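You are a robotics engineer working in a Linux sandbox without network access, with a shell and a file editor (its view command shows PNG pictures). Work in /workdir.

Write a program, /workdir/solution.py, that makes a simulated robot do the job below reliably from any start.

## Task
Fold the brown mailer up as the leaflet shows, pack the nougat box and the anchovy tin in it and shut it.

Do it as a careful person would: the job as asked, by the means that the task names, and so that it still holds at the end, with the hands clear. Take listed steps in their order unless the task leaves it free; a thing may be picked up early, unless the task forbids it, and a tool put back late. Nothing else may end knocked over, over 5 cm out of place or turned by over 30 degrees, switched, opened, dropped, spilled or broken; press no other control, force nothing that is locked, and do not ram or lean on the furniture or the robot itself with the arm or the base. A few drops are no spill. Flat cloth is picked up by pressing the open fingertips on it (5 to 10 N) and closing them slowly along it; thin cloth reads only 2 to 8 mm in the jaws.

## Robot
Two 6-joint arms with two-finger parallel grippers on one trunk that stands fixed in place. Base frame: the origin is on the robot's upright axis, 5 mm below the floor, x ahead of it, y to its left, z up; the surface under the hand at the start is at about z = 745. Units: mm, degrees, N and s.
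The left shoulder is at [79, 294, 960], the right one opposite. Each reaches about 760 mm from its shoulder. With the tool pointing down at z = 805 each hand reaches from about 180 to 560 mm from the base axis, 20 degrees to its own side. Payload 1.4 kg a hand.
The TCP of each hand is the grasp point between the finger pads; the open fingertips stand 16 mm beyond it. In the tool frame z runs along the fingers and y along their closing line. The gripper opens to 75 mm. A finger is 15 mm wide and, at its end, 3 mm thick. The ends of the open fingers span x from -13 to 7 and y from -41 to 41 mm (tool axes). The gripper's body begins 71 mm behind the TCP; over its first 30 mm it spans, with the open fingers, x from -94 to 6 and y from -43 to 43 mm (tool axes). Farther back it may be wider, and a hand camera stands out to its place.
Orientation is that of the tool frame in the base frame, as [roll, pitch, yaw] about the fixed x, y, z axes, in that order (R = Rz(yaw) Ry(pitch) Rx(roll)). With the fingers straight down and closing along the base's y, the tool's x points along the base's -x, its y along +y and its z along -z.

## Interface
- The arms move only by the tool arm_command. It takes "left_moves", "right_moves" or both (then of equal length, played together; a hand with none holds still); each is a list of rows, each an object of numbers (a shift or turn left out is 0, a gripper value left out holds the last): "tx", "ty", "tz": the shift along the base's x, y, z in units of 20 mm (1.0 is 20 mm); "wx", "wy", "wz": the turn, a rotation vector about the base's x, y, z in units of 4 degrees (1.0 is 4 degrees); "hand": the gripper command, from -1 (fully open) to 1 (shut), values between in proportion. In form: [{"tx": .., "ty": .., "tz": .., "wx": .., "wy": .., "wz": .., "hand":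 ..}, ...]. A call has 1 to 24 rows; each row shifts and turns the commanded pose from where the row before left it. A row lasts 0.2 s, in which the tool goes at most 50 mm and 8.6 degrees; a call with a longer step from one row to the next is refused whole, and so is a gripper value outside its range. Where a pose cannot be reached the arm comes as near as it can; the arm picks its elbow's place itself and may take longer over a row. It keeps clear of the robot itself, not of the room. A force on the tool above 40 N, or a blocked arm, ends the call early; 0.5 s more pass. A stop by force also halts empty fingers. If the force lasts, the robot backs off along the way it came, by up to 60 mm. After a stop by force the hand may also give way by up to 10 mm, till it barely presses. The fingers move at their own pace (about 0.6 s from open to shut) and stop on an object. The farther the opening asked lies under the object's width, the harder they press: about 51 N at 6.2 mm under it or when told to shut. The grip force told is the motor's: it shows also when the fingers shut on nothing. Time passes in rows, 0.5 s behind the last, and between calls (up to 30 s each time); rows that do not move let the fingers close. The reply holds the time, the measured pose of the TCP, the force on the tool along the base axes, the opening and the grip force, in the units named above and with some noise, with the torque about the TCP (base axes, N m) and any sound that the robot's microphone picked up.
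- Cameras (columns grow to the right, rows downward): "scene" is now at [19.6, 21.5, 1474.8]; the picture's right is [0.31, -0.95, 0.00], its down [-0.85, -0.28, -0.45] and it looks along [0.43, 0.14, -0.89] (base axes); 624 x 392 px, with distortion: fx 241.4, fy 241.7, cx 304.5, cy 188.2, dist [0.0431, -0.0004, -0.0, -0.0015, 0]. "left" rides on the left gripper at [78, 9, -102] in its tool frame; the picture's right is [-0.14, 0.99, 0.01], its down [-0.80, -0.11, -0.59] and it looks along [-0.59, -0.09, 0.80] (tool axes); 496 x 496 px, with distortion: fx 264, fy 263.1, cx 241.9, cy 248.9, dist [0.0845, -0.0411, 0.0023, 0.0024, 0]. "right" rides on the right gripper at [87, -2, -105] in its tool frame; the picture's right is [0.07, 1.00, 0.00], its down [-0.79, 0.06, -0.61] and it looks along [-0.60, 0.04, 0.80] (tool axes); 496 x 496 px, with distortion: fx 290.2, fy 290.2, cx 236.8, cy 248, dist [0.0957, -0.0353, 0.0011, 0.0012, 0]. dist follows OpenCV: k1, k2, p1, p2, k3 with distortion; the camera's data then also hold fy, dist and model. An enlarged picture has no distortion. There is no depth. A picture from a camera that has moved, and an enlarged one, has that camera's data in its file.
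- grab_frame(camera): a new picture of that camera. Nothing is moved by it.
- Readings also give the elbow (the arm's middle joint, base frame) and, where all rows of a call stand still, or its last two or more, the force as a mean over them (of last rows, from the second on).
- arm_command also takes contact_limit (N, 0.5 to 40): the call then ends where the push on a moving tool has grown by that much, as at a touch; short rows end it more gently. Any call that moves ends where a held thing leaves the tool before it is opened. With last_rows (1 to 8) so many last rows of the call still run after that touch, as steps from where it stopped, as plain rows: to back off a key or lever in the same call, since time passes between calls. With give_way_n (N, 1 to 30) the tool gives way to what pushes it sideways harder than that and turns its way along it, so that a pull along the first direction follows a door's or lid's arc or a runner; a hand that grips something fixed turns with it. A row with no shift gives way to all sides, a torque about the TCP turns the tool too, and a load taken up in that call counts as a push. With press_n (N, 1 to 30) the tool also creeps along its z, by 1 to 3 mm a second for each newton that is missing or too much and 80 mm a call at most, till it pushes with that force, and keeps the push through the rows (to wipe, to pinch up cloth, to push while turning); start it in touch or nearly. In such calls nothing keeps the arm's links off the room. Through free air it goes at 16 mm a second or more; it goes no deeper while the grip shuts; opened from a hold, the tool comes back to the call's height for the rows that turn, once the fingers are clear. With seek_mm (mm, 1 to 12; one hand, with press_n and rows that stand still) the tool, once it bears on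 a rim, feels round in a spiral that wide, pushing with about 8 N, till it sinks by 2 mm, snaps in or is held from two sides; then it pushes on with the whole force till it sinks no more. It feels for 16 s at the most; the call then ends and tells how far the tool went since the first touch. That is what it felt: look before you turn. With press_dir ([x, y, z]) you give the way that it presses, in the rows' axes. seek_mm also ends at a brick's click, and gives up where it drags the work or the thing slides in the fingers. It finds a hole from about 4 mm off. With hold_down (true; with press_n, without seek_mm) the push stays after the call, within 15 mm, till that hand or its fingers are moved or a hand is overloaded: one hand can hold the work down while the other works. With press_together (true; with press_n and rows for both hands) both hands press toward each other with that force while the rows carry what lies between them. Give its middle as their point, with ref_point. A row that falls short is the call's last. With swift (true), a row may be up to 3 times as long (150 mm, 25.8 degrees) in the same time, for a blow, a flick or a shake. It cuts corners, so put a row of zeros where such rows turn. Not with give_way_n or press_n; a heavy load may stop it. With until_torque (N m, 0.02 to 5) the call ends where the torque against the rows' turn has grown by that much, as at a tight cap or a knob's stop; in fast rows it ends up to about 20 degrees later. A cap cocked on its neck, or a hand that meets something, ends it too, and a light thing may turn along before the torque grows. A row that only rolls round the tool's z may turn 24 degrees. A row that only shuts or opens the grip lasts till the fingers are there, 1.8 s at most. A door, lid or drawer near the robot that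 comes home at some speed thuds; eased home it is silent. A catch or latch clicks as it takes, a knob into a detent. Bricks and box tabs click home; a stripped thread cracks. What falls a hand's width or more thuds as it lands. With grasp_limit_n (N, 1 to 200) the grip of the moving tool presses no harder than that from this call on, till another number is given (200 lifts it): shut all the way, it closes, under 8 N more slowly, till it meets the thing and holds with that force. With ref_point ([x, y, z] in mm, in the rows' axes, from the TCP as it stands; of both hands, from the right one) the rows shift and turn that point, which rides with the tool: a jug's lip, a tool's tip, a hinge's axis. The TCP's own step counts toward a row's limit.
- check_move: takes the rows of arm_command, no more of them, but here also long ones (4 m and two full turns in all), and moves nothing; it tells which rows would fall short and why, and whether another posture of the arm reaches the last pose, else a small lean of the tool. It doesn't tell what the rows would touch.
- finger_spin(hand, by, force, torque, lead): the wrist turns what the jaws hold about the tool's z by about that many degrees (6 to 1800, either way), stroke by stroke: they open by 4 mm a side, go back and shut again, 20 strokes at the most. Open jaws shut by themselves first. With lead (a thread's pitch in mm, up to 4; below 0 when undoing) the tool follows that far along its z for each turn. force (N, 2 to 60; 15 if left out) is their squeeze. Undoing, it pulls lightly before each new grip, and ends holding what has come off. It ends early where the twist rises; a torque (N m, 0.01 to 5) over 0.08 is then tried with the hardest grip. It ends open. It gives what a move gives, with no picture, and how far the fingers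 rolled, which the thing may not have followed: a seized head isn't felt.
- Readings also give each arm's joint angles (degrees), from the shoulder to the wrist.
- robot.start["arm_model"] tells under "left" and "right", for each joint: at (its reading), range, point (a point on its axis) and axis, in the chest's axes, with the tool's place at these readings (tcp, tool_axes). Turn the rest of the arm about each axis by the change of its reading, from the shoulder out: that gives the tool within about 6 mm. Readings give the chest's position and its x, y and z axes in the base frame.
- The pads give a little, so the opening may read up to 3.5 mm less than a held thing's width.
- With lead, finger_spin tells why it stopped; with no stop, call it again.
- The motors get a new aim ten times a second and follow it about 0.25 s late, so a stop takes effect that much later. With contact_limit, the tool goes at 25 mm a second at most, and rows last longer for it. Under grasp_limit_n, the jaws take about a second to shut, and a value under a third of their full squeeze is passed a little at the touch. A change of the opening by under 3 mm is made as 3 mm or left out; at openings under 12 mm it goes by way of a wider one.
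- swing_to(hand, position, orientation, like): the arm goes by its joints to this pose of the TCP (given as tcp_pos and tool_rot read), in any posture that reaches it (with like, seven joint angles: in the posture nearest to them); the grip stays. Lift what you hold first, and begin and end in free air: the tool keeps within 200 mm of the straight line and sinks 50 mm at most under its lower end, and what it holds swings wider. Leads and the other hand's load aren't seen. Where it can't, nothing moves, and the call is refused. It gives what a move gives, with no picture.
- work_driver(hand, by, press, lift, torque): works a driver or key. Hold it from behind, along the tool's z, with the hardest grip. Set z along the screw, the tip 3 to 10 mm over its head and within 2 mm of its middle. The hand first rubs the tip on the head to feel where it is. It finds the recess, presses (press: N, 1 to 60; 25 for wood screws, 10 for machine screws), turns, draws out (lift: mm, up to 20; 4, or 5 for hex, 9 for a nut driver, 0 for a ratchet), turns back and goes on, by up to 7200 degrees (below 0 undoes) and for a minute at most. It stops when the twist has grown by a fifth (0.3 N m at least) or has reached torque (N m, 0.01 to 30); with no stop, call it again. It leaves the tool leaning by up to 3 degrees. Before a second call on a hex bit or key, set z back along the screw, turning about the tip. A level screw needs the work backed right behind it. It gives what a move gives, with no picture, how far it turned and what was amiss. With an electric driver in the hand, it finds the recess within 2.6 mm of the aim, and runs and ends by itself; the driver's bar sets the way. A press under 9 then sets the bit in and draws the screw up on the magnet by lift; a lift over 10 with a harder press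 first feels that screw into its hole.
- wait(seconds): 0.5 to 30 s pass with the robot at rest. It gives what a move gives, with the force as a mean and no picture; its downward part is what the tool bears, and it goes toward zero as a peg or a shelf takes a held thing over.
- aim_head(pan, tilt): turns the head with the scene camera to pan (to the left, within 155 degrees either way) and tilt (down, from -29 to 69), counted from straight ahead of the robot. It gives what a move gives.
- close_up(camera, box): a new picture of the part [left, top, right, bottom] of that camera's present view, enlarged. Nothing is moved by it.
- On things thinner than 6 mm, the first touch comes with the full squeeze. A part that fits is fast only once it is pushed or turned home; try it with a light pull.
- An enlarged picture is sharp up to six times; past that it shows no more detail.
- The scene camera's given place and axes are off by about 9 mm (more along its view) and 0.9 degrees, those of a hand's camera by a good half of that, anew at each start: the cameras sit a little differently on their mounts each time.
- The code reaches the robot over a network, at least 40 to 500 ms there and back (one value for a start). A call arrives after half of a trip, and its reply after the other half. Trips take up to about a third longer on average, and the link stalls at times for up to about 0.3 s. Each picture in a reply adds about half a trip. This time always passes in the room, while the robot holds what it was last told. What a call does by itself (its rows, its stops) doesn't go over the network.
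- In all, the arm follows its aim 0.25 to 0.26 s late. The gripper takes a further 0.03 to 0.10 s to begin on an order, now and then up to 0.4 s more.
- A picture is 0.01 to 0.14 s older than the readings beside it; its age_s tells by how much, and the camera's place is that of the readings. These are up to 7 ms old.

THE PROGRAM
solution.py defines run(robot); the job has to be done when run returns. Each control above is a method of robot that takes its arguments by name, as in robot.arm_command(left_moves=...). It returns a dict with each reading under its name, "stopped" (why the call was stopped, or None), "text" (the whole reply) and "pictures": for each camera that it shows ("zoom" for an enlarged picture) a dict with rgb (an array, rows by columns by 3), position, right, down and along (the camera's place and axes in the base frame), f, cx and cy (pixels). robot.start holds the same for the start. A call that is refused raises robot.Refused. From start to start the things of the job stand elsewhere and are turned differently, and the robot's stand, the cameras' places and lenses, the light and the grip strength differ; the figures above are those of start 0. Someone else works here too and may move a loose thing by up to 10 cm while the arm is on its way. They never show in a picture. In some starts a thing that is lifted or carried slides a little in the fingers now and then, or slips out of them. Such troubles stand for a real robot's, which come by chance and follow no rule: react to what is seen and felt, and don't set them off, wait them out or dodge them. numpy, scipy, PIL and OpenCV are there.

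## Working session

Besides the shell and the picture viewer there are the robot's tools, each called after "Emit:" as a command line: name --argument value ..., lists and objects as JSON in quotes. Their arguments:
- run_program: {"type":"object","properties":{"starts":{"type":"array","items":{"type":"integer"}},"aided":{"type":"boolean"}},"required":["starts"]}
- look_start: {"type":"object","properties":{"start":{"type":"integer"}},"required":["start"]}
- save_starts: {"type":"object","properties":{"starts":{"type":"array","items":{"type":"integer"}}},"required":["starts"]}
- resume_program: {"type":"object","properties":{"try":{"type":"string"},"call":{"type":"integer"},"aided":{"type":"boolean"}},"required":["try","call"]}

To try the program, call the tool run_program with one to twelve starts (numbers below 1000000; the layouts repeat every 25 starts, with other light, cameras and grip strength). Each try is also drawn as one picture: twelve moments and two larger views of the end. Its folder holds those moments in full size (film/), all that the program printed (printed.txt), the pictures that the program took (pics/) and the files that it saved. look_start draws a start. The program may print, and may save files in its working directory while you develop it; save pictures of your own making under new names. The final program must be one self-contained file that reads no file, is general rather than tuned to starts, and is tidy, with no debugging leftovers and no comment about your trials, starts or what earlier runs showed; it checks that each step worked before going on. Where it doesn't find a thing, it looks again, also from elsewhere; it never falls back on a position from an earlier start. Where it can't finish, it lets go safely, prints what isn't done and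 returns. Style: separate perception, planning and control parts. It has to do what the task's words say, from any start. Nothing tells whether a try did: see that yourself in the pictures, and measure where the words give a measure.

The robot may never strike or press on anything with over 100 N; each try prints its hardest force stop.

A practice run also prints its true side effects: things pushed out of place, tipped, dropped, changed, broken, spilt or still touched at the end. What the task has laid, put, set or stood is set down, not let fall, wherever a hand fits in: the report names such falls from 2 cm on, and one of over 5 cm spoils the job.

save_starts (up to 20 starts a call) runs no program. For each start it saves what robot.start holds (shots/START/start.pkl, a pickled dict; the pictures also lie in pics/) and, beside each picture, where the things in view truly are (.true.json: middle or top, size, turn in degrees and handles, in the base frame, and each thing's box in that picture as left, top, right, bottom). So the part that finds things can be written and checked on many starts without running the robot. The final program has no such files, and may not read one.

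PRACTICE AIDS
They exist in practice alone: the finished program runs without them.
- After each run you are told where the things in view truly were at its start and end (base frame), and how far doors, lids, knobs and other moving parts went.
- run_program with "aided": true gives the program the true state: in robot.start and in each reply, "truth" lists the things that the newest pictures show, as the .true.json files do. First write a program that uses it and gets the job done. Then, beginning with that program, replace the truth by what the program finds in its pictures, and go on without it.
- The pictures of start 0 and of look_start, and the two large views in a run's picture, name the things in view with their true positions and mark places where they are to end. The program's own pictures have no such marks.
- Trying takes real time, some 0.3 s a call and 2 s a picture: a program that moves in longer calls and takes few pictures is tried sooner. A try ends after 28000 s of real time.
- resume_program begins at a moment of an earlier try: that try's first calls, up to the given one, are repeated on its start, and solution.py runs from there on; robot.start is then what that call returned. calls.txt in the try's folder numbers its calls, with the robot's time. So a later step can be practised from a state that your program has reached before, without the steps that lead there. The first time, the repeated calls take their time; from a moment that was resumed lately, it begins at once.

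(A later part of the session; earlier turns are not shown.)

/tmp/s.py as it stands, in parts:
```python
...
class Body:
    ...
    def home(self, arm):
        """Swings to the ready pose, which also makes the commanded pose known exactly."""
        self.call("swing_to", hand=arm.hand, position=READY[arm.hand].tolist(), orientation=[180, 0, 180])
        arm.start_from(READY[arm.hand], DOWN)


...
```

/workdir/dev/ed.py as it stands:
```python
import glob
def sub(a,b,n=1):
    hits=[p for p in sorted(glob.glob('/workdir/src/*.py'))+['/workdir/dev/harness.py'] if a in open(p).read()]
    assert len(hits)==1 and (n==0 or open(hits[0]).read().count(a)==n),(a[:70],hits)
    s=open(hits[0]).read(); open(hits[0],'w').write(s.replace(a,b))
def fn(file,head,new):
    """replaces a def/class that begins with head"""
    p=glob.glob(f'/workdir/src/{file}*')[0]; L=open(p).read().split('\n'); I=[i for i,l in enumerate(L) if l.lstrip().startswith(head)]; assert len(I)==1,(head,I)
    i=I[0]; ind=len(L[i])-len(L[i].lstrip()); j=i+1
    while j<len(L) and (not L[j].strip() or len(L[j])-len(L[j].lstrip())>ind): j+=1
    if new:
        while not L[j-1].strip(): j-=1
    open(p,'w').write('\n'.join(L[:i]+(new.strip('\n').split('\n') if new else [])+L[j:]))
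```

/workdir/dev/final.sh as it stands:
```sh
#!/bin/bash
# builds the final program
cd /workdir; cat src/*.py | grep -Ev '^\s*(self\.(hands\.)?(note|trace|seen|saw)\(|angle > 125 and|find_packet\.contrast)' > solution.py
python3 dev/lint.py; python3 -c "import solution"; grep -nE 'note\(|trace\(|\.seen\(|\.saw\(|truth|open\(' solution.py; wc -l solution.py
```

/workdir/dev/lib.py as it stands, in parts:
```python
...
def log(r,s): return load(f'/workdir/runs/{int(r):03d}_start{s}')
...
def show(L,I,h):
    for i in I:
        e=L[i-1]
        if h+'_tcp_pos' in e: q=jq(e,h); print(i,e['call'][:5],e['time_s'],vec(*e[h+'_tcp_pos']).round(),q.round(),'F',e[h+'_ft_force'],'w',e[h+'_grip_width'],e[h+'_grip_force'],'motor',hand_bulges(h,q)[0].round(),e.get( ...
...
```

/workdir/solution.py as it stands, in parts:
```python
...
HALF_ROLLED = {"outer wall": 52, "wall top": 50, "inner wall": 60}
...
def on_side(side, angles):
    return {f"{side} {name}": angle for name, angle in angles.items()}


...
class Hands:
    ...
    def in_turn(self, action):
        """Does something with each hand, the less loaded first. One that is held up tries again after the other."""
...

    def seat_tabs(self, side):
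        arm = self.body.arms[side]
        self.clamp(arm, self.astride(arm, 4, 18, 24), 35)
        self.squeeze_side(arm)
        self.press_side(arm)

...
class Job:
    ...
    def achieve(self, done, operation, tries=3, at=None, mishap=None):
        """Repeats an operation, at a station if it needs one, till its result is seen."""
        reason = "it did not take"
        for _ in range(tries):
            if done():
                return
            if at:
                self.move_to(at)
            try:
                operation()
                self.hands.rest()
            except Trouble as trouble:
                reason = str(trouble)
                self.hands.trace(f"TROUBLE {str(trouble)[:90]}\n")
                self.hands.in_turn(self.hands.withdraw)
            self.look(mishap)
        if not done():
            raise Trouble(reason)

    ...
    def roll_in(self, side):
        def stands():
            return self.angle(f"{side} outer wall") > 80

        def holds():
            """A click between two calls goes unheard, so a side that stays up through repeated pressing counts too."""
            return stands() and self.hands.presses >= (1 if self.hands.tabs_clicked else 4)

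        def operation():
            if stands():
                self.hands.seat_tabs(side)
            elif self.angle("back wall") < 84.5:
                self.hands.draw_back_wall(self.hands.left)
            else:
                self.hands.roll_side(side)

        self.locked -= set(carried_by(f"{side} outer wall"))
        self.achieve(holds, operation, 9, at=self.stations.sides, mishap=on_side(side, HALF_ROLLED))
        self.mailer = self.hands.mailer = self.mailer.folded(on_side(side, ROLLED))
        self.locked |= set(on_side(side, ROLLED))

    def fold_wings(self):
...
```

```bash
cd /workdir && mkdir -p bak/v7 && cp src/*.py bak/v7/ && grep -B4 -A3 TROUBLE runs/081_start3521/out.txt | cut -c1-200; grep -B4 -A2 TROUBLE runs/081_start84/out.txt | cut -c1-130; python3 - <<'E'
exec(open('dev/lib.py').read())
for s in (3521,84):
    L=log(81,s)
    for i,e in enumerate(L):
        if 'passed its limit' in str(e.get('stopped')):
            h='left' if 'left hand' in e['stopped'] else 'right'
            print(s,i+1,e['stopped'][:330]); print([ (k,len(v)) for k,v in e['kw'].items() if 'moves' in k]); show(L,[i-1,i,i+1],h)
E
```

```text
== 3 raise the front wall #207 t325 cpu14
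. stroke 69.4 9.7 #213 t344 l e[-8 3 -2] F[0 0 -24] w68.6
. stroke 68.0 8.6 #218 t359 l e[-9 2 -2] F[0 0 -24] w65.6
NOTE 221 ['stopped in row 18 (left hand): the force on the tool passed its limit at 40 N '] ['achieve', 'pry_up']
TROUBLE a move was cut short: stopped in row 18 (left hand): the force on the tool passed its limi
LOOK #226 t391 q0.99 402 79 -4 (-5 +2 -1 +0) fw=30(27)
. pushed #253 t433 r e[-3 -2 1] F[2 3 -11] w0.0
LOOK #258 t444 q0.98 407 77 -4 (-5 +2 -1 +0) fw=95 lfe=-43 rfe=-42
--
. stroke 59.4 7.3 #274 t493 l e[-2 6 -2] F[0 0 -24] w50.0
LOOK #278 t501 q0.98 407 82 -4 (-5 +2 -1 +0) t=29(23)
. lifted #290 t537 l e[3 4 1] F[0 0 0] w40.5
NOTE 301 ['the right forearm leant on something, up to 8 N', 'stopped in row 2 (right hand): the force on the tool passed its limit at 40 N ['push_back_wall', 'push_round']
TROUBLE a move was cut short: stopped in row 2 (right hand): the force on the tool passed its limi
NOTE 302 ['the right forearm leant on something, up to 5 N'] ['in_turn', 'withdraw']
NOTE 303 ['the right forearm leant on something, up to 5 N'] ['withdraw', 'rest']
NOTE 305 ['the right forearm leant on something, up to 5 N'] ['withdraw', 'stand_aside']
LOOK #218 t346 q1.00 404 81 -4 (+2 -0 -0 -1) fw=4
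. stroke 63.8 7.6 #224 t365 l e[-4 -1 -1] F[0 0 -24] w62.3
. stroke 61.6 10.7 #229 t379 l e[-6 -2 -1] F[0 0 -24] w56.2
NOTE 231 ['stopped in row 4 (left hand): the force on the tool passed its limit at 40 N '] ['achieve', 'pry_up']
TROUBLE a move was cut short: stopped in row 4 (left hand): the force on the tool passed its limit
LOOK #236 t401 q1.00 405 81 -3 (+2 -1 -0 -0) fw=21(19)
. pushed #264 t440 r e[-3 -3 1] F[3 4 -11] w0.0
3521 221 stopped in row 18 (left hand): the force on the tool passed its limit at 40 N (the readings are from after the stop); the commanded pose is now the measured one
[('left_moves', 18)]
219 arm_c 362.5 [357. -16. 754.] [-45.  49.  87.  36.   6.  42.] F [-1.7, 1.8, 18.2] w 72.4 0.1 motor [425. -67. 935.] 
220 arm_c 365.0 [358. -12. 754.] [-45.  48.  88.  35.   6.  42.] F [0.7, -4.0, 21.2] w 64.8 13.8 motor [424. -62. 936.] 
221 arm_c 369.5 [360.   5. 775.] [-31.  36. 118.  -3. -25.  37.] F [-0.1, 0.9, 5.1] w 56.4 3.9 motor [435.  71. 950.] 
3521 301 stopped in row 2 (right hand): the force on the tool passed its limit at 40 N (the readings are from after the stop); the commanded pose is now the measured one
[('left_moves', 2)]
299 arm_c 552.5 [384.  71. 751.] [ 46.  47.  96.  11.  -4. -51.] F [-0.3, -0.8, 25.6] w 0.0 25.4 motor [412.  68. 947.] 
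300 arm_c 553.5 [384.  71. 751.] [ 46.  47.  96.  11.  -4. -51.] F [-1.4, -0.4, 24.0] w 0.0 25.6 motor [412.  68. 947.] 
301 arm_c 554.9 [389.  75. 759.] [ 46.  46.  95.  11.  -4. -52.] F [0.3, -0.3, 1.3] w 0.0 0.0 motor [415.  68. 956.] 
84 231 stopped in row 4 (left hand): the force on the tool passed its limit at 40 N (the readings are from after the stop); the commanded pose is now the measured one
[('left_moves', 9)]
229 arm_c 380.3 [360.  11. 777.] [-33.  36. 113.   8. -20.  35.] F [-2.4, -1.2, 8.1] w 71.8 0.0 motor [440.  55. 957.] 
230 arm_c 382.3 [359.  -5. 761.] [-44.  49.  85.  40.   6.  39.] F [-3.4, 1.5, 17.4] w 72.2 0.0 motor [432. -61. 939.] 
231 arm_c 383.6 [361.   2. 762.] [-44.  48.  87.  39.   7.  39.] F [-0.4, -1.1, 3.5] w 60.0 0.0 motor [431. -55. 942.] 
```

```bash
cd /workdir && python3 - <<'E'
exec(open('/workdir/dev/ed.py').read())
sub('''        except Trouble as trouble:
            print(f"Stopped''','''        except Trouble as trouble:
            job.hands.in_turn(job.hands.withdraw)
            print(f"Stopped''')
sub('''mishap=on_side(side, HALF_ROLLED))
''','''mishap=on_side(side, HALF_ROLLED))
        if not self.hands.tabs_clicked:
            print(f"The {side} side stands, but its tabs were not heard to click.")
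''')
sub('"""A click between two calls goes unheard, so a side that stays up through repeated pressing counts too."""','"""A click may go unheard, so a side that stays up through repeated seating counts too."""')
sub('''    def seat_tabs(self, side):
''','''    def seat_tabs(self, side):
        """Takes hold of a side that is rolled in already, and works its tabs home."""
''')
E
dev/final.sh && cp solution.py bak/final_082.py && sed -n '/def squeeze_side/,/def fold_wing/p' solution.py
```

```text
unused def run
longest line 138 0
1996 solution.py
    def squeeze_side(self, arm):
        """Squeezes a rolled side till its tabs are over their slots, wipes them in with a light grip and lets go."""
        arm.move(Way(width=15), Way(rows=3), Way(width=0), Way(rows=12), grasp_limit_n=52)
        arm.move(Way(rows=5), grasp_limit_n=7)
        for _ in range(3):
            if arm.squeeze > 18 and not self.tabs_clicked:  # the gripper has left the small change out
                arm.move(Way(width=14), Way(rows=3), Way(width=8), Way(rows=7), grasp_limit_n=200)
        if not self.tabs_clicked and arm.opening < 12:
            arm.move(arm.here.above(-11, force=-15 * Z, speed=1.2), Way(rows=4))
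        arm.move(replace(arm.here, rows=3, **SLACK))
        self.let_go(arm, 30, 70)

    def press_side(self, arm):
        """Presses on a rolled side with a finger's flank, which takes its tabs to the bottom of their slots."""
        leaning = self.mailer.axes @ rot(90 * Z) @ tilted(arm.hand, 52, 22)
        self.press(arm, Way(self.mailer.at(-78 * SIDE[arm.hand], 0, 62), leaning, width=0), 23)
        self.body.wait(6)
        self.lift_off(arm)
        self.presses += 1

    def seat_tabs(self, side):
        """Takes hold of a side that is rolled in already, and works its tabs home."""
        arm = self.body.arms[side]
        self.clamp(arm, self.astride(arm, 4, 18, 24), 35)
        self.squeeze_side(arm)
        self.press_side(arm)

    def fold_wing(self, side):
```

Emit:
run_program --starts '[4001,4103,4204,4307,4408,4510,4612,4713,4816,4919,5022,5123]'

```text
start 4001: the program ran to its end; ended at 1339 s after 659 calls; force stops 0; side effects: none; picture: runs/082_start4001/film.png
truly, at the start (base frame, mm): brown mailer middle [480.0, 114.0, 744.0], turned -72.0 degrees; nougat box middle [461.0, 516.0, 751.0], turned -109.0 degrees; brown mailer inside top [484.0, 115.0, 745.0], turned -72.0 degrees; anchovy tin middle [535.0, -206.0, 752.0], turned -36.0 degrees; brown mailer left front ear middle [366.0, 197.0, 744.0], turned to -0.0 degrees (shut 90.0, open 0.0); brown mailer left inner wall middle [421.0, 296.0, 744.0], turned to 0.0 degrees (shut 90.0, open 0.0); brown mailer left wall top middle [432.0, 264.0, 744.0], turned to 0.0 degrees (shut 90.0, open 0.0); brown mailer left outer wall middle [442.0, 232.0, 744.0], turned to -0.0 degrees (shut 90.0, open 0.0); brown mailer front wall middle [400.0, 88.0, 744.0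], turned to 0.0 degrees (shut 90.0, open 0.0); brown mailer left back ear middle [524.0, 248.0, 744.0], turned to 0.0 degrees (shut 90.0, open 0.0); brown mailer back wall middle [560.0, 140.0, 744.0], turned to -0.0 degrees (shut 90.0, open 0.0); brown mailer right front ear middle [435.0, -20.0, 744.0], turned to -0.0 degrees (shut 90.0, open 0.0); brown mailer left lid wing middle [608.0, 265.0, 744.0], turned to 0.0 degrees (shut 90.0, open 0.0); brown mailer right outer wall middle [518.0, -4.0, 744.0], turned to -0.0 degrees (shut 90.0, open 0.0); brown mailer lid middle [639.0, 165.0, 744.0], turned to -0.0 degrees (shut 90.0, open 0.0); brown mailer right back ear middle [594.0, 31.0, 744.0], turned to -0.0 degrees (shut 90.0, open 0.0)
truly, at the end (base frame, mm): nougat box middle [418.0, 12.0, 754.0], turned 179.0 degrees; brown mailer left front ear middle [325.0, -18.0, 773.0], turned to 89.5 degrees (shut 90.0, open 0.0); brown mailer left wall top middle [325.0, 12.0, 805.0], turned to 92.6 degrees (shut 90.0, open 0.0); brown mailer front wall middle [415.0, -42.0, 774.0], turned to 89.3 degrees (shut 90.0, open 0.0); brown mailer tuck flap middle [415.0, -39.0, 773.0], turned to 88.1 degrees (shut 90.0, open 0.0); brown mailer left lid wing middle [334.0, 13.0, 780.0], turned to 91.0 degrees (shut 90.0, open 0.0); brown mailer left outer wall middle [322.0, 12.0, 774.0], turned to 89.6 degrees (shut 90.0, open 0.0); brown mailer left inner wall middle [329.0, 12.0, 774.0], turned to 86.7 degrees (shut 90.0, open 0.0); brown mailer lid middle [415.0, 12.0, 802.0], turned to 91.5 degrees (shut 90.0, open 0.0); brown mailer back wall middle [416.0, 65.0, 774.0], turned to 91.1 degrees (shut 90.0, open 0.0); brown mailer right front ear middle [505.0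, -19.0, 773.0], turned to 89.5 degrees (shut 90.0, open 0.0); brown mailer right wall top middle [506.0, 11.0, 805.0], turned to 92.7 degrees (shut 90.0, open 0.0); brown mailer right lid wing middle [497.0, 13.0, 780.0], turned to 91.0 degrees (shut 90.0, open 0.0); brown mailer right inner wall middle [502.0, 11.0, 774.0], turned to 86.6 degrees (shut 90.0, open 0.0); brown mailer right outer wall middle [509.0, 11.0, 774.0], turned to 89.6 degrees (shut 90.0, open 0.0)
truly, parts that move: brown mailer left front ear turns from 90 (shut) to 0 (open) degrees: -0 at the start, -74.6 to 146.5 on the way, 89.5 at the end; brown mailer left inner wall turns from 90 (shut) to 0 (open) degrees: 0 at the start, 0 to 105.7 on the way, 86.7 at the end; brown mailer left wall top turns from 90 (shut) to 0 (open) degrees: 0 at the start, 0 to 99.7 on the way, 92.6 at the end; brown mailer left outer wall turns from 90 (shut) to 0 (open) degrees: -0 at the start, -0.2 to 90.4 on the way, 89.6 at the end; brown mailer front wall turns from 90 (shut) to 0 (open) degrees: 0 at the start, 0 to 159.9 on the way, 89.3 at the end; brown mailer left back ear turns from 90 (shut) to 0 (open) degrees: 0 at the start, -74.6 to 143.9 on the way, 89.5 at the end; brown mailer back wall turns from 90 (shut) to 0 (open) degrees: -0 at the start, -0.1 to 159.9 on the way, 91.1 at the end; brown mailer right front ear turns from 90 (shut) to 0 (open) degrees: -0 at the start, -74.6 to 149.9 on the way, 89.5 at the end
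The mailer is folded, packed and shut.

start 4103: the program ran to its end; ended at 1270 s after 662 calls; force stops 0; side effects: none; picture: runs/082_start4103/film.png
truly, at the start (base frame, mm): brown mailer middle [375.0, -83.0, 743.0], turned -83.0 degrees; nougat box middle [499.0, 216.0, 750.0], turned 142.0 degrees; brown mailer inside top [379.0, -83.0, 745.0], turned -83.0 degrees; anchovy tin middle [349.0, -456.0, 752.0], turned 149.0 degrees; brown mailer right front ear middle [306.0, -206.0, 743.0], turned to -0.0 degrees (shut 90.0, open 0.0); brown mailer right outer wall middle [390.0, -206.0, 743.0], turned to -0.0 degrees (shut 90.0, open 0.0); brown mailer right wall top middle [394.0, -240.0, 743.0], turned to -0.0 degrees (shut 90.0, open 0.0); brown mailer right inner wall middle [398.0, -273.0, 743.0], turned to 0.0 degrees (shut 90.0, open 0.0); brown mailer front wall middle [291.0, -94.0, 743.0], turned to 0.0 degrees (shut 90.0, open 0.0); brown mailer right back ear middle [471.0, -186.0, 743.0], turned to -0.0 degrees (shut 90.0, open 0.0); brown mailer left front ear middle [278.0, 19.0, 743.0], turned to -0.0 degrees (shut 90.0, open 0.0); brown mailer left wall top middle [356.0, 73.0, 743.0], turned to 0.0 degrees (shut 90.0, open 0.0); brown mailer left outer wall middle [360.0, 40.0, 743.0], turned to -0.0 degrees (shut 90.0, open 0.0); brown mailer left inner wall middle [352.0, 106.0, 743.0], turned to 0.0 degrees (shut 90.0, open 0.0); brown mailer back wall middle [459.0, -73.0, 743.0], turned to -0.0 degrees (shut 90.0, open 0.0); brown mailer right lid wing middle [554.0, -167.0, 743.0], turned to 0.0 degrees (shut 90.0, open 0.0)
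truly, at the end (base frame, mm): nougat box middle [417.0, 11.0, 753.0], turned -179.0 degrees; brown mailer left front ear middle [322.0, -21.0, 773.0], turned to 89.5 degrees (shut 90.0, open 0.0); brown mailer left wall top middle [321.0, 10.0, 804.0], turned to 92.8 degrees (shut 90.0, open 0.0); brown mailer front wall middle [412.0, -43.0, 773.0], turned to 89.3 degrees (shut 90.0, open 0.0); brown mailer tuck flap middle [412.0, -40.0, 773.0], turned to 88.1 degrees (shut 90.0, open 0.0); brown mailer left lid wing middle [329.0, 11.0, 780.0], turned to 89.2 degrees (shut 90.0, open 0.0); brown mailer left outer wall middle [318.0, 10.0, 774.0], turned to 89.6 degrees (shut 90.0, open 0.0); brown mailer left inner wall middle [325.0, 10.0, 774.0], turned to 86.5 degrees (shut 90.0, open 0.0); brown mailer lid middle [411.0, 12.0, 802.0], turned to 91.5 degrees (shut 90.0, open 0.0); brown mailer right front ear middle [502.0, -18.0, 773.0], turned to 89.5 degrees (shut 90.0, open 0.0); piston middle [223.0, 640.0, 767.0], turned -96.0 degrees; brown mailer right wall top middle [501.0, 13.0, 804.0], turned to 92.0 degrees (shut 90.0, open 0.0); brown mailer back wall middle [410.0, 65.0, 774.0], turned to 91.1 degrees (shut 90.0, open 0.0); brown mailer right lid wing middle [493.0, 14.0, 779.0], turned to 90.9 degrees (shut 90.0, open 0.0); brown mailer right inner wall middle [498.0, 13.0, 774.0], turned to 87.3 degrees (shut 90.0, open 0.0); brown mailer right outer wall middle [505.0, 13.0, 774.0], turned to 89.6 degrees (shut 90.0, open 0.0)
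truly, parts that move: brown mailer right front ear turns from 90 (shut) to 0 (open) degrees: -0 at the start, -73 to 145.4 on the way, 89.5 at the end; brown mailer right outer wall turns from 90 (shut) to 0 (open) degrees: -0 at the start, -0 to 90.4 on the way, 89.6 at the end; brown mailer right wall top turns from 90 (shut) to 0 (open) degrees: -0 at the start, -0 to 99.6 on the way, 92 at the end; brown mailer right inner wall turns from 90 (shut) to 0 (open) degrees: 0 at the start, 0 to 109.9 on the way, 87.3 at the end; brown mailer front wall turns from 90 (shut) to 0 (open) degrees: 0 at the start, 0 to 159.4 on the way, 89.3 at the end; brown mailer right back ear turns from 90 (shut) to 0 (open) degrees: -0 at the start, -73.6 to 146.7 on the way, 89.5 at the end; brown mailer left front ear turns from 90 (shut) to 0 (open) degrees: -0 at the start, -73 to 144.9 on the way, 89.5 at the end; brown mailer left wall top turns from 90 (shut) to 0 (open) degrees: 0 at the start, -1.4 to 98.8 on the way, 92.8 at the end
The mailer is folded, packed and shut.

start 4204: the program ran to its end; ended at 1413 s after 727 calls; force stops 0; side effects: none; picture: runs/082_start4204/film.png
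truly, at the start (base frame, mm): brown mailer middle [405.0, 171.0, 734.0], turned -174.0 degrees; nougat box middle [393.0, 462.0, 741.0], turned 31.0 degrees; brown mailer inside top [406.0, 167.0, 736.0], turned -174.0 degrees; anchovy tin middle [382.0, -194.0, 743.0], turned 121.0 degrees; brown mailer right lid wing middle [320.0, -7.0, 734.0], turned to 0.0 degrees (shut 90.0, open 0.0); brown mailer right back ear middle [301.0, 76.0, 734.0], turned to 0.0 degrees (shut 90.0, open 0.0); brown mailer lid middle [423.0, 4.0, 734.0], turned to -0.0 degrees (shut 90.0, open 0.0); brown mailer right wall top middle [248.0, 154.0, 734.0], turned to -0.0 degrees (shut 90.0, open 0.0); brown mailer tuck flap middle [432.0, -75.0, 734.0], turned to -0.0 degrees (shut 90.0, open 0.0); brown mailer right inner wall middle [215.0, 150.0, 734.0], turned to -0.0 degrees (shut 90.0, open 0.0); brown mailer right outer wall middle [282.0, 157.0, 734.0], turned to -0.0 degrees (shut 90.0, open 0.0); brown mailer back wall middle [415.0, 86.0, 734.0], turned to -0.0 degrees (shut 90.0, open 0.0); brown mailer right front ear middle [283.0, 241.0, 734.0], turned to -0.0 degrees (shut 90.0, open 0.0); brown mailer front wall middle [396.0, 254.0, 734.0], turned to 0.0 degrees (shut 90.0, open 0.0); brown mailer left front ear middle [510.0, 265.0, 734.0], turned to -0.0 degrees (shut 90.0, open 0.0); brown mailer left lid wing middle [527.0, 15.0, 734.0], turned to 0.0 degrees (shut 90.0, open 0.0)
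truly, at the end (base frame, mm): brown mailer middle [422.0, 26.0, 734.0], turned -3.0 degrees; nougat box middle [425.0, 25.0, 744.0], turned -3.0 degrees; brown mailer inside top [423.0, 30.0, 736.0], turned -3.0 degrees; anchovy tin middle [426.0, 27.0, 763.0], turned 177.0 degrees; brown mailer tuck flap middle [419.0, -28.0, 855.0], turned to 55.1 degrees (shut 90.0, open 0.0); brown mailer left lid wing middle [341.0, 28.0, 812.0], turned to 91.0 degrees (shut 90.0, open 0.0); brown mailer front wall middle [419.0, -28.0, 764.0], turned to 90.8 degrees (shut 90.0, open 0.0); brown mailer left wall top middle [332.0, 31.0, 795.0], turned to 92.7 degrees (shut 90.0, open 0.0); brown mailer lid middle [423.0, 38.0, 829.0], turned to 48.9 degrees (shut 90.0, open 0.0); brown mailer left outer wall middle [329.0, 31.0, 765.0], turned to 89.6 degrees (shut 90.0, open 0.0); brown mailer left inner wall middle [336.0, 31.0, 765.0], turned to 86.6 degrees (shut 90.0, open 0.0); brown mailer back wall middle [425.0, 79.0, 765.0], turned to 91.2 degrees (shut 90.0, open 0.0); brown mailer right lid wing middle [504.0, 19.0, 812.0], turned to 91.0 degrees (shut 90.0, open 0.0); mailer leaflet middle [637.0, -276.0, 865.0], turned -100.0 degrees; brown mailer right wall top middle [512.0, 20.0, 795.0], turned to 92.8 degrees (shut 90.0, open 0.0); brown mailer right inner wall middle [509.0, 20.0, 765.0], turned to 86.6 degrees (shut 90.0, open 0.0)
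truly, parts that move: brown mailer right lid wing turns from 90 (shut) to 0 (open) degrees: 0 at the start, 0 to 157.4 on the way, 91 at the end; brown mailer right back ear turns from 90 (shut) to 0 (open) degrees: 0 at the start, -74.1 to 149.8 on the way, 89.5 at the end; brown mailer lid turns from 90 (shut) to 0 (open) degrees: -0 at the start, -99.6 to 86.4 on the way, 48.9 at the end; brown mailer right wall top turns from 90 (shut) to 0 (open) degrees: -0 at the start, -0 to 98.4 on the way, 92.8 at the end; brown mailer tuck flap turns from 90 (shut) to 0 (open) degrees: -0 at the start, -12.3 to 118 on the way, 55.1 at the end; brown mailer right inner wall turns from 90 (shut) to 0 (open) degrees: -0 at the start, -0 to 99.5 on the way, 86.6 at the end; brown mailer right outer wall turns from 90 (shut) to 0 (open) degrees: -0 at the start, -0 to 90.4 on the way, 89.6 at the end; brown mailer back wall turns from 90 (shut) to 0 (open) degrees: -0 at the start, -0 to 159.8 on the way, 91.2 at the end
Stopped: it did not take. Not done: shut the lid.

start 4307: the program ran to its end; ended at 1293 s after 658 calls; force stops 0; side effects: none; picture: runs/082_start4307/film.png
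truly, at the start (base frame, mm): brown mailer middle [465.0, -73.0, 750.0], turned -105.0 degrees; nougat box middle [461.0, 237.0, 757.0], turned -81.0 degrees; brown mailer inside top [468.0, -74.0, 751.0], turned -105.0 degrees; anchovy tin middle [418.0, -465.0, 758.0], turned 104.0 degrees; brown mailer left front ear middle [413.0, 58.0, 750.0], turned to -0.0 degrees (shut 90.0, open 0.0); brown mailer front wall middle [383.0, -52.0, 750.0], turned to 0.0 degrees (shut 90.0, open 0.0); brown mailer left outer wall middle [496.0, 47.0, 750.0], turned to -0.0 degrees (shut 90.0, open 0.0); brown mailer left wall top middle [504.0, 80.0, 750.0], turned to 0.0 degrees (shut 90.0, open 0.0); brown mailer left inner wall middle [513.0, 112.0, 750.0], turned to 0.0 degrees (shut 90.0, open 0.0); brown mailer right front ear middle [355.0, -162.0, 750.0], turned to -0.0 degrees (shut 90.0, open 0.0); brown mailer left back ear middle [574.0, 16.0, 750.0], turned to 0.0 degrees (shut 90.0, open 0.0); brown mailer right outer wall middle [433.0, -193.0, 750.0], turned to -0.0 degrees (shut 90.0, open 0.0); brown mailer back wall middle [547.0, -94.0, 750.0], turned to -0.0 degrees (shut 90.0, open 0.0); brown mailer right inner wall middle [416.0, -258.0, 750.0], turned to 0.0 degrees (shut 90.0, open 0.0); brown mailer right wall top middle [425.0, -226.0, 750.0], turned to -0.0 degrees (shut 90.0, open 0.0); mailer leaflet middle [644.0, -535.0, 881.0], turned -109.0 degrees
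truly, at the end (base frame, mm): brown mailer middle [410.0, 11.0, 750.0], turned 1.0 degrees; nougat box middle [415.0, 12.0, 760.0], turned 1.0 degrees; brown mailer inside top [410.0, 15.0, 751.0], turned 1.0 degrees; brown mailer left wall top middle [320.0, 10.0, 811.0], turned to 92.8 degrees (shut 90.0, open 0.0); brown mailer front wall middle [411.0, -43.0, 780.0], turned to 89.3 degrees (shut 90.0, open 0.0); brown mailer tuck flap middle [411.0, -40.0, 779.0], turned to 88.1 degrees (shut 90.0, open 0.0); steel barrel middle [389.0, 590.0, 800.0], turned -54.0 degrees; brown mailer left lid wing middle [328.0, 11.0, 786.0], turned to 89.4 degrees (shut 90.0, open 0.0); brown mailer left outer wall middle [316.0, 10.0, 780.0], turned to 89.6 degrees (shut 90.0, open 0.0); brown mailer left inner wall middle [324.0, 10.0, 780.0], turned to 86.5 degrees (shut 90.0, open 0.0); brown mailer lid middle [410.0, 12.0, 808.0], turned to 91.4 degrees (shut 90.0, open 0.0); piston middle [283.0, 602.0, 773.0], turned -64.0 degrees; brown mailer right front ear middle [501.0, -18.0, 779.0], turned to 89.5 degrees (shut 90.0, open 0.0); brown mailer right wall top middle [500.0, 12.0, 811.0], turned to 92.3 degrees (shut 90.0, open 0.0); brown mailer back wall middle [409.0, 65.0, 780.0], turned to 91.1 degrees (shut 90.0, open 0.0); brown mailer right lid wing middle [492.0, 13.0, 786.0], turned to 89.0 degrees (shut 90.0, open 0.0)
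truly, parts that move: brown mailer left front ear turns from 90 (shut) to 0 (open) degrees: -0 at the start, -75.5 to 146.6 on the way, 89.5 at the end; brown mailer front wall turns from 90 (shut) to 0 (open) degrees: 0 at the start, 0 to 160.2 on the way, 89.3 at the end; brown mailer left outer wall turns from 90 (shut) to 0 (open) degrees: -0 at the start, -0.1 to 90.4 on the way, 89.6 at the end; brown mailer left wall top turns from 90 (shut) to 0 (open) degrees: 0 at the start, -1 to 98.9 on the way, 92.8 at the end; brown mailer left inner wall turns from 90 (shut) to 0 (open) degrees: 0 at the start, -0.8 to 104.2 on the way, 86.5 at the end; brown mailer right front ear turns from 90 (shut) to 0 (open) degrees: -0 at the start, -75.5 to 151.6 on the way, 89.5 at the end; brown mailer left back ear turns from 90 (shut) to 0 (open) degrees: 0 at the start, -72.7 to 153.9 on the way, 89.5 at the end; brown mailer right outer wall turns from 90 (shut) to 0 (open) degrees: -0 at the start, -0 to 90.4 on the way, 89.5 at the end
The mailer is folded, packed and shut.

start 4408: the program ran to its end; ended at 1303 s after 627 calls; force stops 0; side effects: none; picture: runs/082_start4408/film.png
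truly, at the start (base frame, mm): brown mailer middle [414.0, 80.0, 739.0], turned -63.0 degrees; nougat box middle [394.0, 475.0, 746.0], turned 127.0 degrees; brown mailer inside top [417.0, 82.0, 740.0], turned -63.0 degrees; anchovy tin middle [470.0, -245.0, 747.0], turned -9.0 degrees; brown mailer left inner wall middle [328.0, 251.0, 739.0], turned to 0.0 degrees (shut 90.0, open 0.0); brown mailer left wall top middle [343.0, 221.0, 739.0], turned to 0.0 degrees (shut 90.0, open 0.0); brown mailer left outer wall middle [358.0, 191.0, 739.0], turned to -0.0 degrees (shut 90.0, open 0.0); brown mailer left front ear middle [289.0, 144.0, 739.0], turned to -0.0 degrees (shut 90.0, open 0.0); brown mailer left back ear middle [437.0, 219.0, 739.0], turned to 0.0 degrees (shut 90.0, open 0.0); brown mailer front wall middle [339.0, 42.0, 739.0], turned to 0.0 degrees (shut 90.0, open 0.0); brown mailer left lid wing middle [517.0, 249.0, 739.0], turned to 0.0 degrees (shut 90.0, open 0.0); brown mailer back wall middle [490.0, 118.0, 739.0], turned to -0.0 degrees (shut 90.0, open 0.0); brown mailer lid middle [563.0, 155.0, 739.0], turned to -0.0 degrees (shut 90.0, open 0.0); brown mailer right front ear middle [391.0, -59.0, 739.0], turned to -0.0 degrees (shut 90.0, open 0.0); brown mailer right outer wall middle [470.0, -31.0, 739.0], turned to -0.0 degrees (shut 90.0, open 0.0); brown mailer right back ear middle [539.0, 16.0, 739.0], turned to -0.0 degrees (shut 90.0, open 0.0)
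truly, at the end (base frame, mm): nougat box middle [408.0, 14.0, 749.0], turned -178.0 degrees; brown mailer left wall top middle [318.0, 9.0, 800.0], turned to 92.9 degrees (shut 90.0, open 0.0); brown mailer front wall middle [409.0, -43.0, 769.0], turned to 89.4 degrees (shut 90.0, open 0.0); brown mailer tuck flap middle [409.0, -40.0, 768.0], turned to 88.1 degrees (shut 90.0, open 0.0); brown mailer left lid wing middle [327.0, 11.0, 775.0], turned to 91.7 degrees (shut 90.0, open 0.0); brown mailer left outer wall middle [314.0, 9.0, 770.0], turned to 89.6 degrees (shut 90.0, open 0.0); brown mailer left inner wall middle [322.0, 9.0, 770.0], turned to 86.5 degrees (shut 90.0, open 0.0); brown mailer lid middle [408.0, 12.0, 798.0], turned to 91.5 degrees (shut 90.0, open 0.0); brown mailer right front ear middle [499.0, -17.0, 768.0], turned to 89.5 degrees (shut 90.0, open 0.0); brown mailer right wall top middle [498.0, 13.0, 800.0], turned to 92.7 degrees (shut 90.0, open 0.0); brown mailer back wall middle [407.0, 65.0, 770.0], turned to 91.1 degrees (shut 90.0, open 0.0); brown mailer right lid wing middle [490.0, 14.0, 775.0], turned to 90.5 degrees (shut 90.0, open 0.0); brown mailer right inner wall middle [494.0, 13.0, 770.0], turned to 86.6 degrees (shut 90.0, open 0.0); brown mailer right outer wall middle [501.0, 13.0, 770.0], turned to 89.6 degrees (shut 90.0, open 0.0); mailer leaflet middle [711.0, -250.0, 870.0], turned -96.0 degrees
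truly, parts that move: brown mailer left inner wall turns from 90 (shut) to 0 (open) degrees: 0 at the start, 0 to 99.3 on the way, 86.5 at the end; brown mailer left wall top turns from 90 (shut) to 0 (open) degrees: 0 at the start, 0 to 99.7 on the way, 92.9 at the end; brown mailer left outer wall turns from 90 (shut) to 0 (open) degrees: -0 at the start, -0 to 90.4 on the way, 89.6 at the end; brown mailer left front ear turns from 90 (shut) to 0 (open) degrees: -0 at the start, -77.9 to 147.4 on the way, 89.5 at the end; brown mailer left back ear turns from 90 (shut) to 0 (open) degrees: 0 at the start, -72.8 to 144.6 on the way, 89.5 at the end; brown mailer front wall turns from 90 (shut) to 0 (open) degrees: 0 at the start, 0 to 160.9 on the way, 89.4 at the end; brown mailer left lid wing turns from 90 (shut) to 0 (open) degrees: 0 at the start, -0.3 to 157.8 on the way, 91.7 at the end; brown mailer back wall turns from 90 (shut) to 0 (open) degrees: -0 at the start, -0 to 159.4 on the way, 91.1 at the end
The mailer is folded, packed and shut.

start 4510: the program ran to its end; ended at 1306 s after 662 calls; force stops 0; side effects: none; picture: runs/082_start4510/film.png
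truly, at the start (base frame, mm): brown mailer middle [509.0, 151.0, 741.0], turned 8.0 degrees; nougat box middle [399.0, 477.0, 748.0], turned -166.0 degrees; brown mailer inside top [509.0, 155.0, 743.0], turned 8.0 degrees; anchovy tin middle [463.0, -33.0, 749.0], turned -17.0 degrees; brown mailer left lid wing middle [382.0, 302.0, 741.0], turned to -0.0 degrees (shut 90.0, open 0.0); brown mailer left back ear middle [385.0, 217.0, 741.0], turned to 0.0 degrees (shut 90.0, open 0.0); brown mailer left inner wall middle [320.0, 124.0, 741.0], turned to -0.0 degrees (shut 90.0, open 0.0); brown mailer left wall top middle [353.0, 128.0, 741.0], turned to -0.0 degrees (shut 90.0, open 0.0); brown mailer left outer wall middle [386.0, 133.0, 741.0], turned to 0.0 degrees (shut 90.0, open 0.0); brown mailer lid middle [485.0, 317.0, 741.0], turned to 0.0 degrees (shut 90.0, open 0.0); brown mailer back wall middle [497.0, 235.0, 741.0], turned to 0.0 degrees (shut 90.0, open 0.0); brown mailer tuck flap middle [474.0, 395.0, 741.0], turned to -0.0 degrees (shut 90.0, open 0.0); brown mailer left front ear middle [409.0, 53.0, 741.0], turned to -0.0 degrees (shut 90.0, open 0.0); mailer leaflet middle [670.0, -186.0, 872.0], turned -85.0 degrees; brown mailer front wall middle [521.0, 68.0, 741.0], turned to 0.0 degrees (shut 90.0, open 0.0); brown mailer right lid wing middle [588.0, 332.0, 741.0], turned to 0.0 degrees (shut 90.0, open 0.0)
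truly, at the end (base frame, mm): nougat box middle [420.0, 15.0, 751.0], turned 179.0 degrees; brown mailer left front ear middle [322.0, -13.0, 771.0], turned to 89.5 degrees (shut 90.0, open 0.0); brown mailer front wall middle [411.0, -38.0, 772.0], turned to 89.2 degrees (shut 90.0, open 0.0); brown mailer left wall top middle [322.0, 17.0, 802.0], turned to 92.5 degrees (shut 90.0, open 0.0); brown mailer tuck flap middle [412.0, -35.0, 771.0], turned to 88.3 degrees (shut 90.0, open 0.0); brown mailer left lid wing middle [331.0, 18.0, 778.0], turned to 92.4 degrees (shut 90.0, open 0.0); brown mailer left outer wall middle [319.0, 17.0, 772.0], turned to 89.6 degrees (shut 90.0, open 0.0); brown mailer left inner wall middle [326.0, 17.0, 772.0], turned to 86.8 degrees (shut 90.0, open 0.0); brown mailer lid middle [412.0, 17.0, 800.0], turned to 91.3 degrees (shut 90.0, open 0.0); brown mailer right front ear middle [502.0, -15.0, 771.0], turned to 89.5 degrees (shut 90.0, open 0.0); brown mailer back wall middle [413.0, 70.0, 772.0], turned to 91.2 degrees (shut 90.0, open 0.0); brown mailer right wall top middle [502.0, 15.0, 802.0], turned to 92.8 degrees (shut 90.0, open 0.0); brown mailer right lid wing middle [492.0, 16.0, 778.0], turned to 94.5 degrees (shut 90.0, open 0.0); brown mailer right inner wall middle [499.0, 15.0, 772.0], turned to 86.5 degrees (shut 90.0, open 0.0); brown mailer right outer wall middle [506.0, 15.0, 772.0], turned to 89.6 degrees (shut 90.0, open 0.0); mailer leaflet middle [670.0, -186.0, 872.0], turned -85.0 degrees
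truly, parts that move: brown mailer left lid wing turns from 90 (shut) to 0 (open) degrees: -0 at the start, -0.1 to 159.3 on the way, 92.4 at the end; brown mailer left back ear turns from 90 (shut) to 0 (open) degrees: 0 at the start, -75 to 147.5 on the way, 89.5 at the end; brown mailer left inner wall turns from 90 (shut) to 0 (open) degrees: -0 at the start, -0 to 103.2 on the way, 86.8 at the end; brown mailer left wall top turns from 90 (shut) to 0 (open) degrees: -0 at the start, -0 to 98.6 on the way, 92.5 at the end; brown mailer left outer wall turns from 90 (shut) to 0 (open) degrees: 0 at the start, 0 to 90.4 on the way, 89.6 at the end; brown mailer lid turns from 90 (shut) to 0 (open) degrees: 0 at the start, -99.5 to 91.4 on the way, 91.3 at the end; brown mailer back wall turns from 90 (shut) to 0 (open) degrees: 0 at the start, -0.3 to 160.1 on the way, 91.2 at the end; brown mailer tuck flap turns from 90 (shut) to 0 (open) degrees: -0 at the start, -10.5 to 117.8 on the way, 88.3 at the end
The mailer is folded, packed and shut.

start 4612: the program ran to its end; ended at 1240 s after 650 calls; force stops 0; side effects: none; picture: runs/082_start4612/film.png
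truly, at the start (base frame, mm): brown mailer middle [371.0, -13.0, 746.0], turned -87.0 degrees; nougat box middle [438.0, 332.0, 753.0], turned -54.0 degrees; brown mailer inside top [375.0, -13.0, 748.0], turned -87.0 degrees; anchovy tin middle [311.0, -292.0, 755.0], turned -157.0 degrees; brown mailer left front ear middle [282.0, 96.0, 746.0], turned to -0.0 degrees (shut 90.0, open 0.0); brown mailer left wall top middle [362.0, 144.0, 746.0], turned to 0.0 degrees (shut 90.0, open 0.0); brown mailer left outer wall middle [364.0, 111.0, 746.0], turned to -0.0 degrees (shut 90.0, open 0.0); brown mailer left inner wall middle [360.0, 178.0, 746.0], turned to 0.0 degrees (shut 90.0, open 0.0); brown mailer left back ear middle [448.0, 105.0, 746.0], turned to 0.0 degrees (shut 90.0, open 0.0); brown mailer front wall middle [287.0, -18.0, 746.0], turned to 0.0 degrees (shut 90.0, open 0.0); brown mailer back wall middle [455.0, -9.0, 746.0], turned to -0.0 degrees (shut 90.0, open 0.0); brown mailer left lid wing middle [533.0, 100.0, 746.0], turned to 0.0 degrees (shut 90.0, open 0.0); brown mailer right front ear middle [294.0, -131.0, 746.0], turned to -0.0 degrees (shut 90.0, open 0.0); brown mailer lid middle [538.0, -4.0, 746.0], turned to -0.0 degrees (shut 90.0, open 0.0); brown mailer right outer wall middle [377.0, -137.0, 746.0], turned to -0.0 degrees (shut 90.0, open 0.0); mailer leaflet middle [588.0, -421.0, 877.0], turned -107.0 degrees
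truly, at the end (base frame, mm): brown mailer middle [398.0, 2.0, 746.0], turned 1.0 degrees; nougat box middle [400.0, 3.0, 756.0], turned 1.0 degrees; brown mailer left front ear middle [309.0, -30.0, 775.0], turned to 89.5 degrees (shut 90.0, open 0.0); brown mailer left wall top middle [308.0, 1.0, 807.0], turned to 92.7 degrees (shut 90.0, open 0.0); brown mailer front wall middle [399.0, -52.0, 776.0], turned to 89.4 degrees (shut 90.0, open 0.0); brown mailer tuck flap middle [399.0, -49.0, 775.0], turned to 88.1 degrees (shut 90.0, open 0.0); brown mailer left lid wing middle [316.0, 2.0, 782.0], turned to 89.0 degrees (shut 90.0, open 0.0); brown mailer left outer wall middle [305.0, 1.0, 777.0], turned to 89.6 degrees (shut 90.0, open 0.0); brown mailer left inner wall middle [312.0, 1.0, 777.0], turned to 86.6 degrees (shut 90.0, open 0.0); brown mailer lid middle [398.0, 2.0, 805.0], turned to 91.5 degrees (shut 90.0, open 0.0); brown mailer right front ear middle [489.0, -27.0, 775.0], turned to 89.5 degrees (shut 90.0, open 0.0); brown mailer right wall top middle [489.0, 3.0, 807.0], turned to 91.8 degrees (shut 90.0, open 0.0); brown mailer back wall middle [398.0, 55.0, 777.0], turned to 91.1 degrees (shut 90.0, open 0.0); brown mailer right lid wing middle [479.0, 4.0, 782.0], turned to 92.5 degrees (shut 90.0, open 0.0); brown mailer right inner wall middle [485.0, 3.0, 777.0], turned to 87.5 degrees (shut 90.0, open 0.0); mailer leaflet middle [588.0, -421.0, 877.0], turned -107.0 degrees
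truly, parts that move: brown mailer left front ear turns from 90 (shut) to 0 (open) degrees: -0 at the start, -75.4 to 150.4 on the way, 89.5 at the end; brown mailer left wall top turns from 90 (shut) to 0 (open) degrees: 0 at the start, -1.3 to 99.6 on the way, 92.7 at the end; brown mailer left outer wall turns from 90 (shut) to 0 (open) degrees: -0 at the start, -0 to 90.4 on the way, 89.6 at the end; brown mailer left inner wall turns from 90 (shut) to 0 (open) degrees: 0 at the start, -1.3 to 108.8 on the way, 86.6 at the end; brown mailer left back ear turns from 90 (shut) to 0 (open) degrees: 0 at the start, -74.4 to 146.5 on the way, 89.5 at the end; brown mailer front wall turns from 90 (shut) to 0 (open) degrees: 0 at the start, 0 to 160.2 on the way, 89.4 at the end; brown mailer back wall turns from 90 (shut) to 0 (open) degrees: -0 at the start, -0.3 to 159.9 on the way, 91.1 at the end; brown mailer left lid wing turns from 90 (shut) to 0 (open) degrees: 0 at the start, -0.2 to 153.1 on the way, 89 at the end
The mailer is folded, packed and shut.

start 4713: the program ran to its end; ended at 1443 s after 670 calls; force stops 1, the hardest at 40 N; side effects: none; picture: runs/082_start4713/film.png
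truly, at the start (base frame, mm): brown mailer middle [470.0, 102.0, 736.0], turned 143.0 degrees; nougat box middle [298.0, -346.0, 743.0], turned 99.0 degrees; brown mailer inside top [468.0, 99.0, 737.0], turned 143.0 degrees; anchovy tin middle [515.0, 331.0, 744.0], turned 19.0 degrees; brown mailer tuck flap middle [322.0, -95.0, 736.0], turned to -0.0 degrees (shut 90.0, open 0.0); brown mailer lid middle [370.0, -32.0, 736.0], turned to -0.0 degrees (shut 90.0, open 0.0); brown mailer right lid wing middle [286.0, 30.0, 736.0], turned to 0.0 degrees (shut 90.0, open 0.0); brown mailer left lid wing middle [453.0, -95.0, 736.0], turned to 0.0 degrees (shut 90.0, open 0.0); brown mailer back wall middle [419.0, 34.0, 736.0], turned to -0.0 degrees (shut 90.0, open 0.0); brown mailer right back ear middle [329.0, 104.0, 736.0], turned to -0.0 degrees (shut 90.0, open 0.0); brown mailer left back ear middle [511.0, -32.0, 736.0], turned to 0.0 degrees (shut 90.0, open 0.0); brown mailer right outer wall middle [371.0, 177.0, 736.0], turned to -0.0 degrees (shut 90.0, open 0.0); brown mailer left outer wall middle [569.0, 28.0, 736.0], turned to -0.0 degrees (shut 90.0, open 0.0); brown mailer right wall top middle [344.0, 197.0, 736.0], turned to 0.0 degrees (shut 90.0, open 0.0); brown mailer left wall top middle [597.0, 8.0, 736.0], turned to 0.0 degrees (shut 90.0, open 0.0); brown mailer right inner wall middle [317.0, 217.0, 736.0], turned to 0.0 degrees (shut 90.0, open 0.0)
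truly, at the end (base frame, mm): brown mailer middle [420.0, 3.0, 736.0], turned -1.0 degrees; nougat box middle [205.0, -406.0, 743.0], turned 87.0 degrees; brown mailer inside top [420.0, 7.0, 737.0], turned -1.0 degrees; anchovy tin middle [562.0, 401.0, 744.0], turned -1.0 degrees; mailer leaflet middle [511.0, -433.0, 867.0], turned -119.0 degrees; brown mailer tuck flap middle [422.0, 144.0, 875.0], turned to 68.8 degrees (shut 90.0, open 0.0); brown mailer left lid wing middle [340.0, 94.0, 842.0], turned to 91.1 degrees (shut 90.0, open 0.0)
truly, parts that move: brown mailer tuck flap turns from 90 (shut) to 0 (open) degrees: -0 at the start, -12.4 to 118.2 on the way, 68.8 at the end; brown mailer lid turns from 90 (shut) to 0 (open) degrees: -0 at the start, -99.6 to 7.6 on the way, -60 at the end; brown mailer right lid wing turns from 90 (shut) to 0 (open) degrees: 0 at the start, 0 to 161.9 on the way, 94.5 at the end; brown mailer left lid wing turns from 90 (shut) to 0 (open) degrees: 0 at the start, 0 to 157 on the way, 91.1 at the end; brown mailer back wall turns from 90 (shut) to 0 (open) degrees: -0 at the start, -0 to 158.3 on the way, 89.4 at the end; brown mailer right back ear turns from 90 (shut) to 0 (open) degrees: -0 at the start, -69.5 to 150.2 on the way, 89.5 at the end; brown mailer left back ear turns from 90 (shut) to 0 (open) degrees: 0 at the start, -69.5 to 148.3 on the way, 89.5 at the end; brown mailer right outer wall turns from 90 (shut) to 0 (open) degrees: -0 at the start, -0 to 90.4 on the way, 89.5 at the end
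Stopped: a move was cut short: out of reach. Not done: pack the nougat box; pack the anchovy tin; shut the lid.

start 4816: the program ran to its end; ended at 1299 s after 690 calls; force stops 0; side effects: none; picture: runs/082_start4816/film.png
truly, at the start (base frame, mm): brown mailer middle [385.0, -4.0, 736.0], turned -90.0 degrees; nougat box middle [308.0, -323.0, 743.0], turned 109.0 degrees; brown mailer inside top [389.0, -4.0, 738.0], turned -90.0 degrees; anchovy tin middle [465.0, 285.0, 745.0], turned 5.0 degrees; brown mailer right front ear middle [302.0, -118.0, 736.0], turned to -0.0 degrees (shut 90.0, open 0.0); brown mailer right wall top middle [386.0, -162.0, 736.0], turned to -0.0 degrees (shut 90.0, open 0.0); brown mailer right outer wall middle [385.0, -128.0, 736.0], turned to -0.0 degrees (shut 90.0, open 0.0); brown mailer right inner wall middle [386.0, -195.0, 736.0], turned to 0.0 degrees (shut 90.0, open 0.0); brown mailer front wall middle [300.0, -5.0, 736.0], turned to 0.0 degrees (shut 90.0, open 0.0); brown mailer right back ear middle [468.0, -117.0, 736.0], turned to -0.0 degrees (shut 90.0, open 0.0); steel barrel middle [381.0, 660.0, 782.0], turned -66.0 degrees; brown mailer back wall middle [469.0, -4.0, 736.0], turned to -0.0 degrees (shut 90.0, open 0.0); piston middle [297.0, 714.0, 760.0], turned -119.0 degrees; brown mailer left front ear middle [301.0, 109.0, 736.0], turned to -0.0 degrees (shut 90.0, open 0.0); brown mailer right lid wing middle [553.0, -108.0, 736.0], turned to 0.0 degrees (shut 90.0, open 0.0); brown mailer left outer wall middle [384.0, 120.0, 736.0], turned to -0.0 degrees (shut 90.0, open 0.0)
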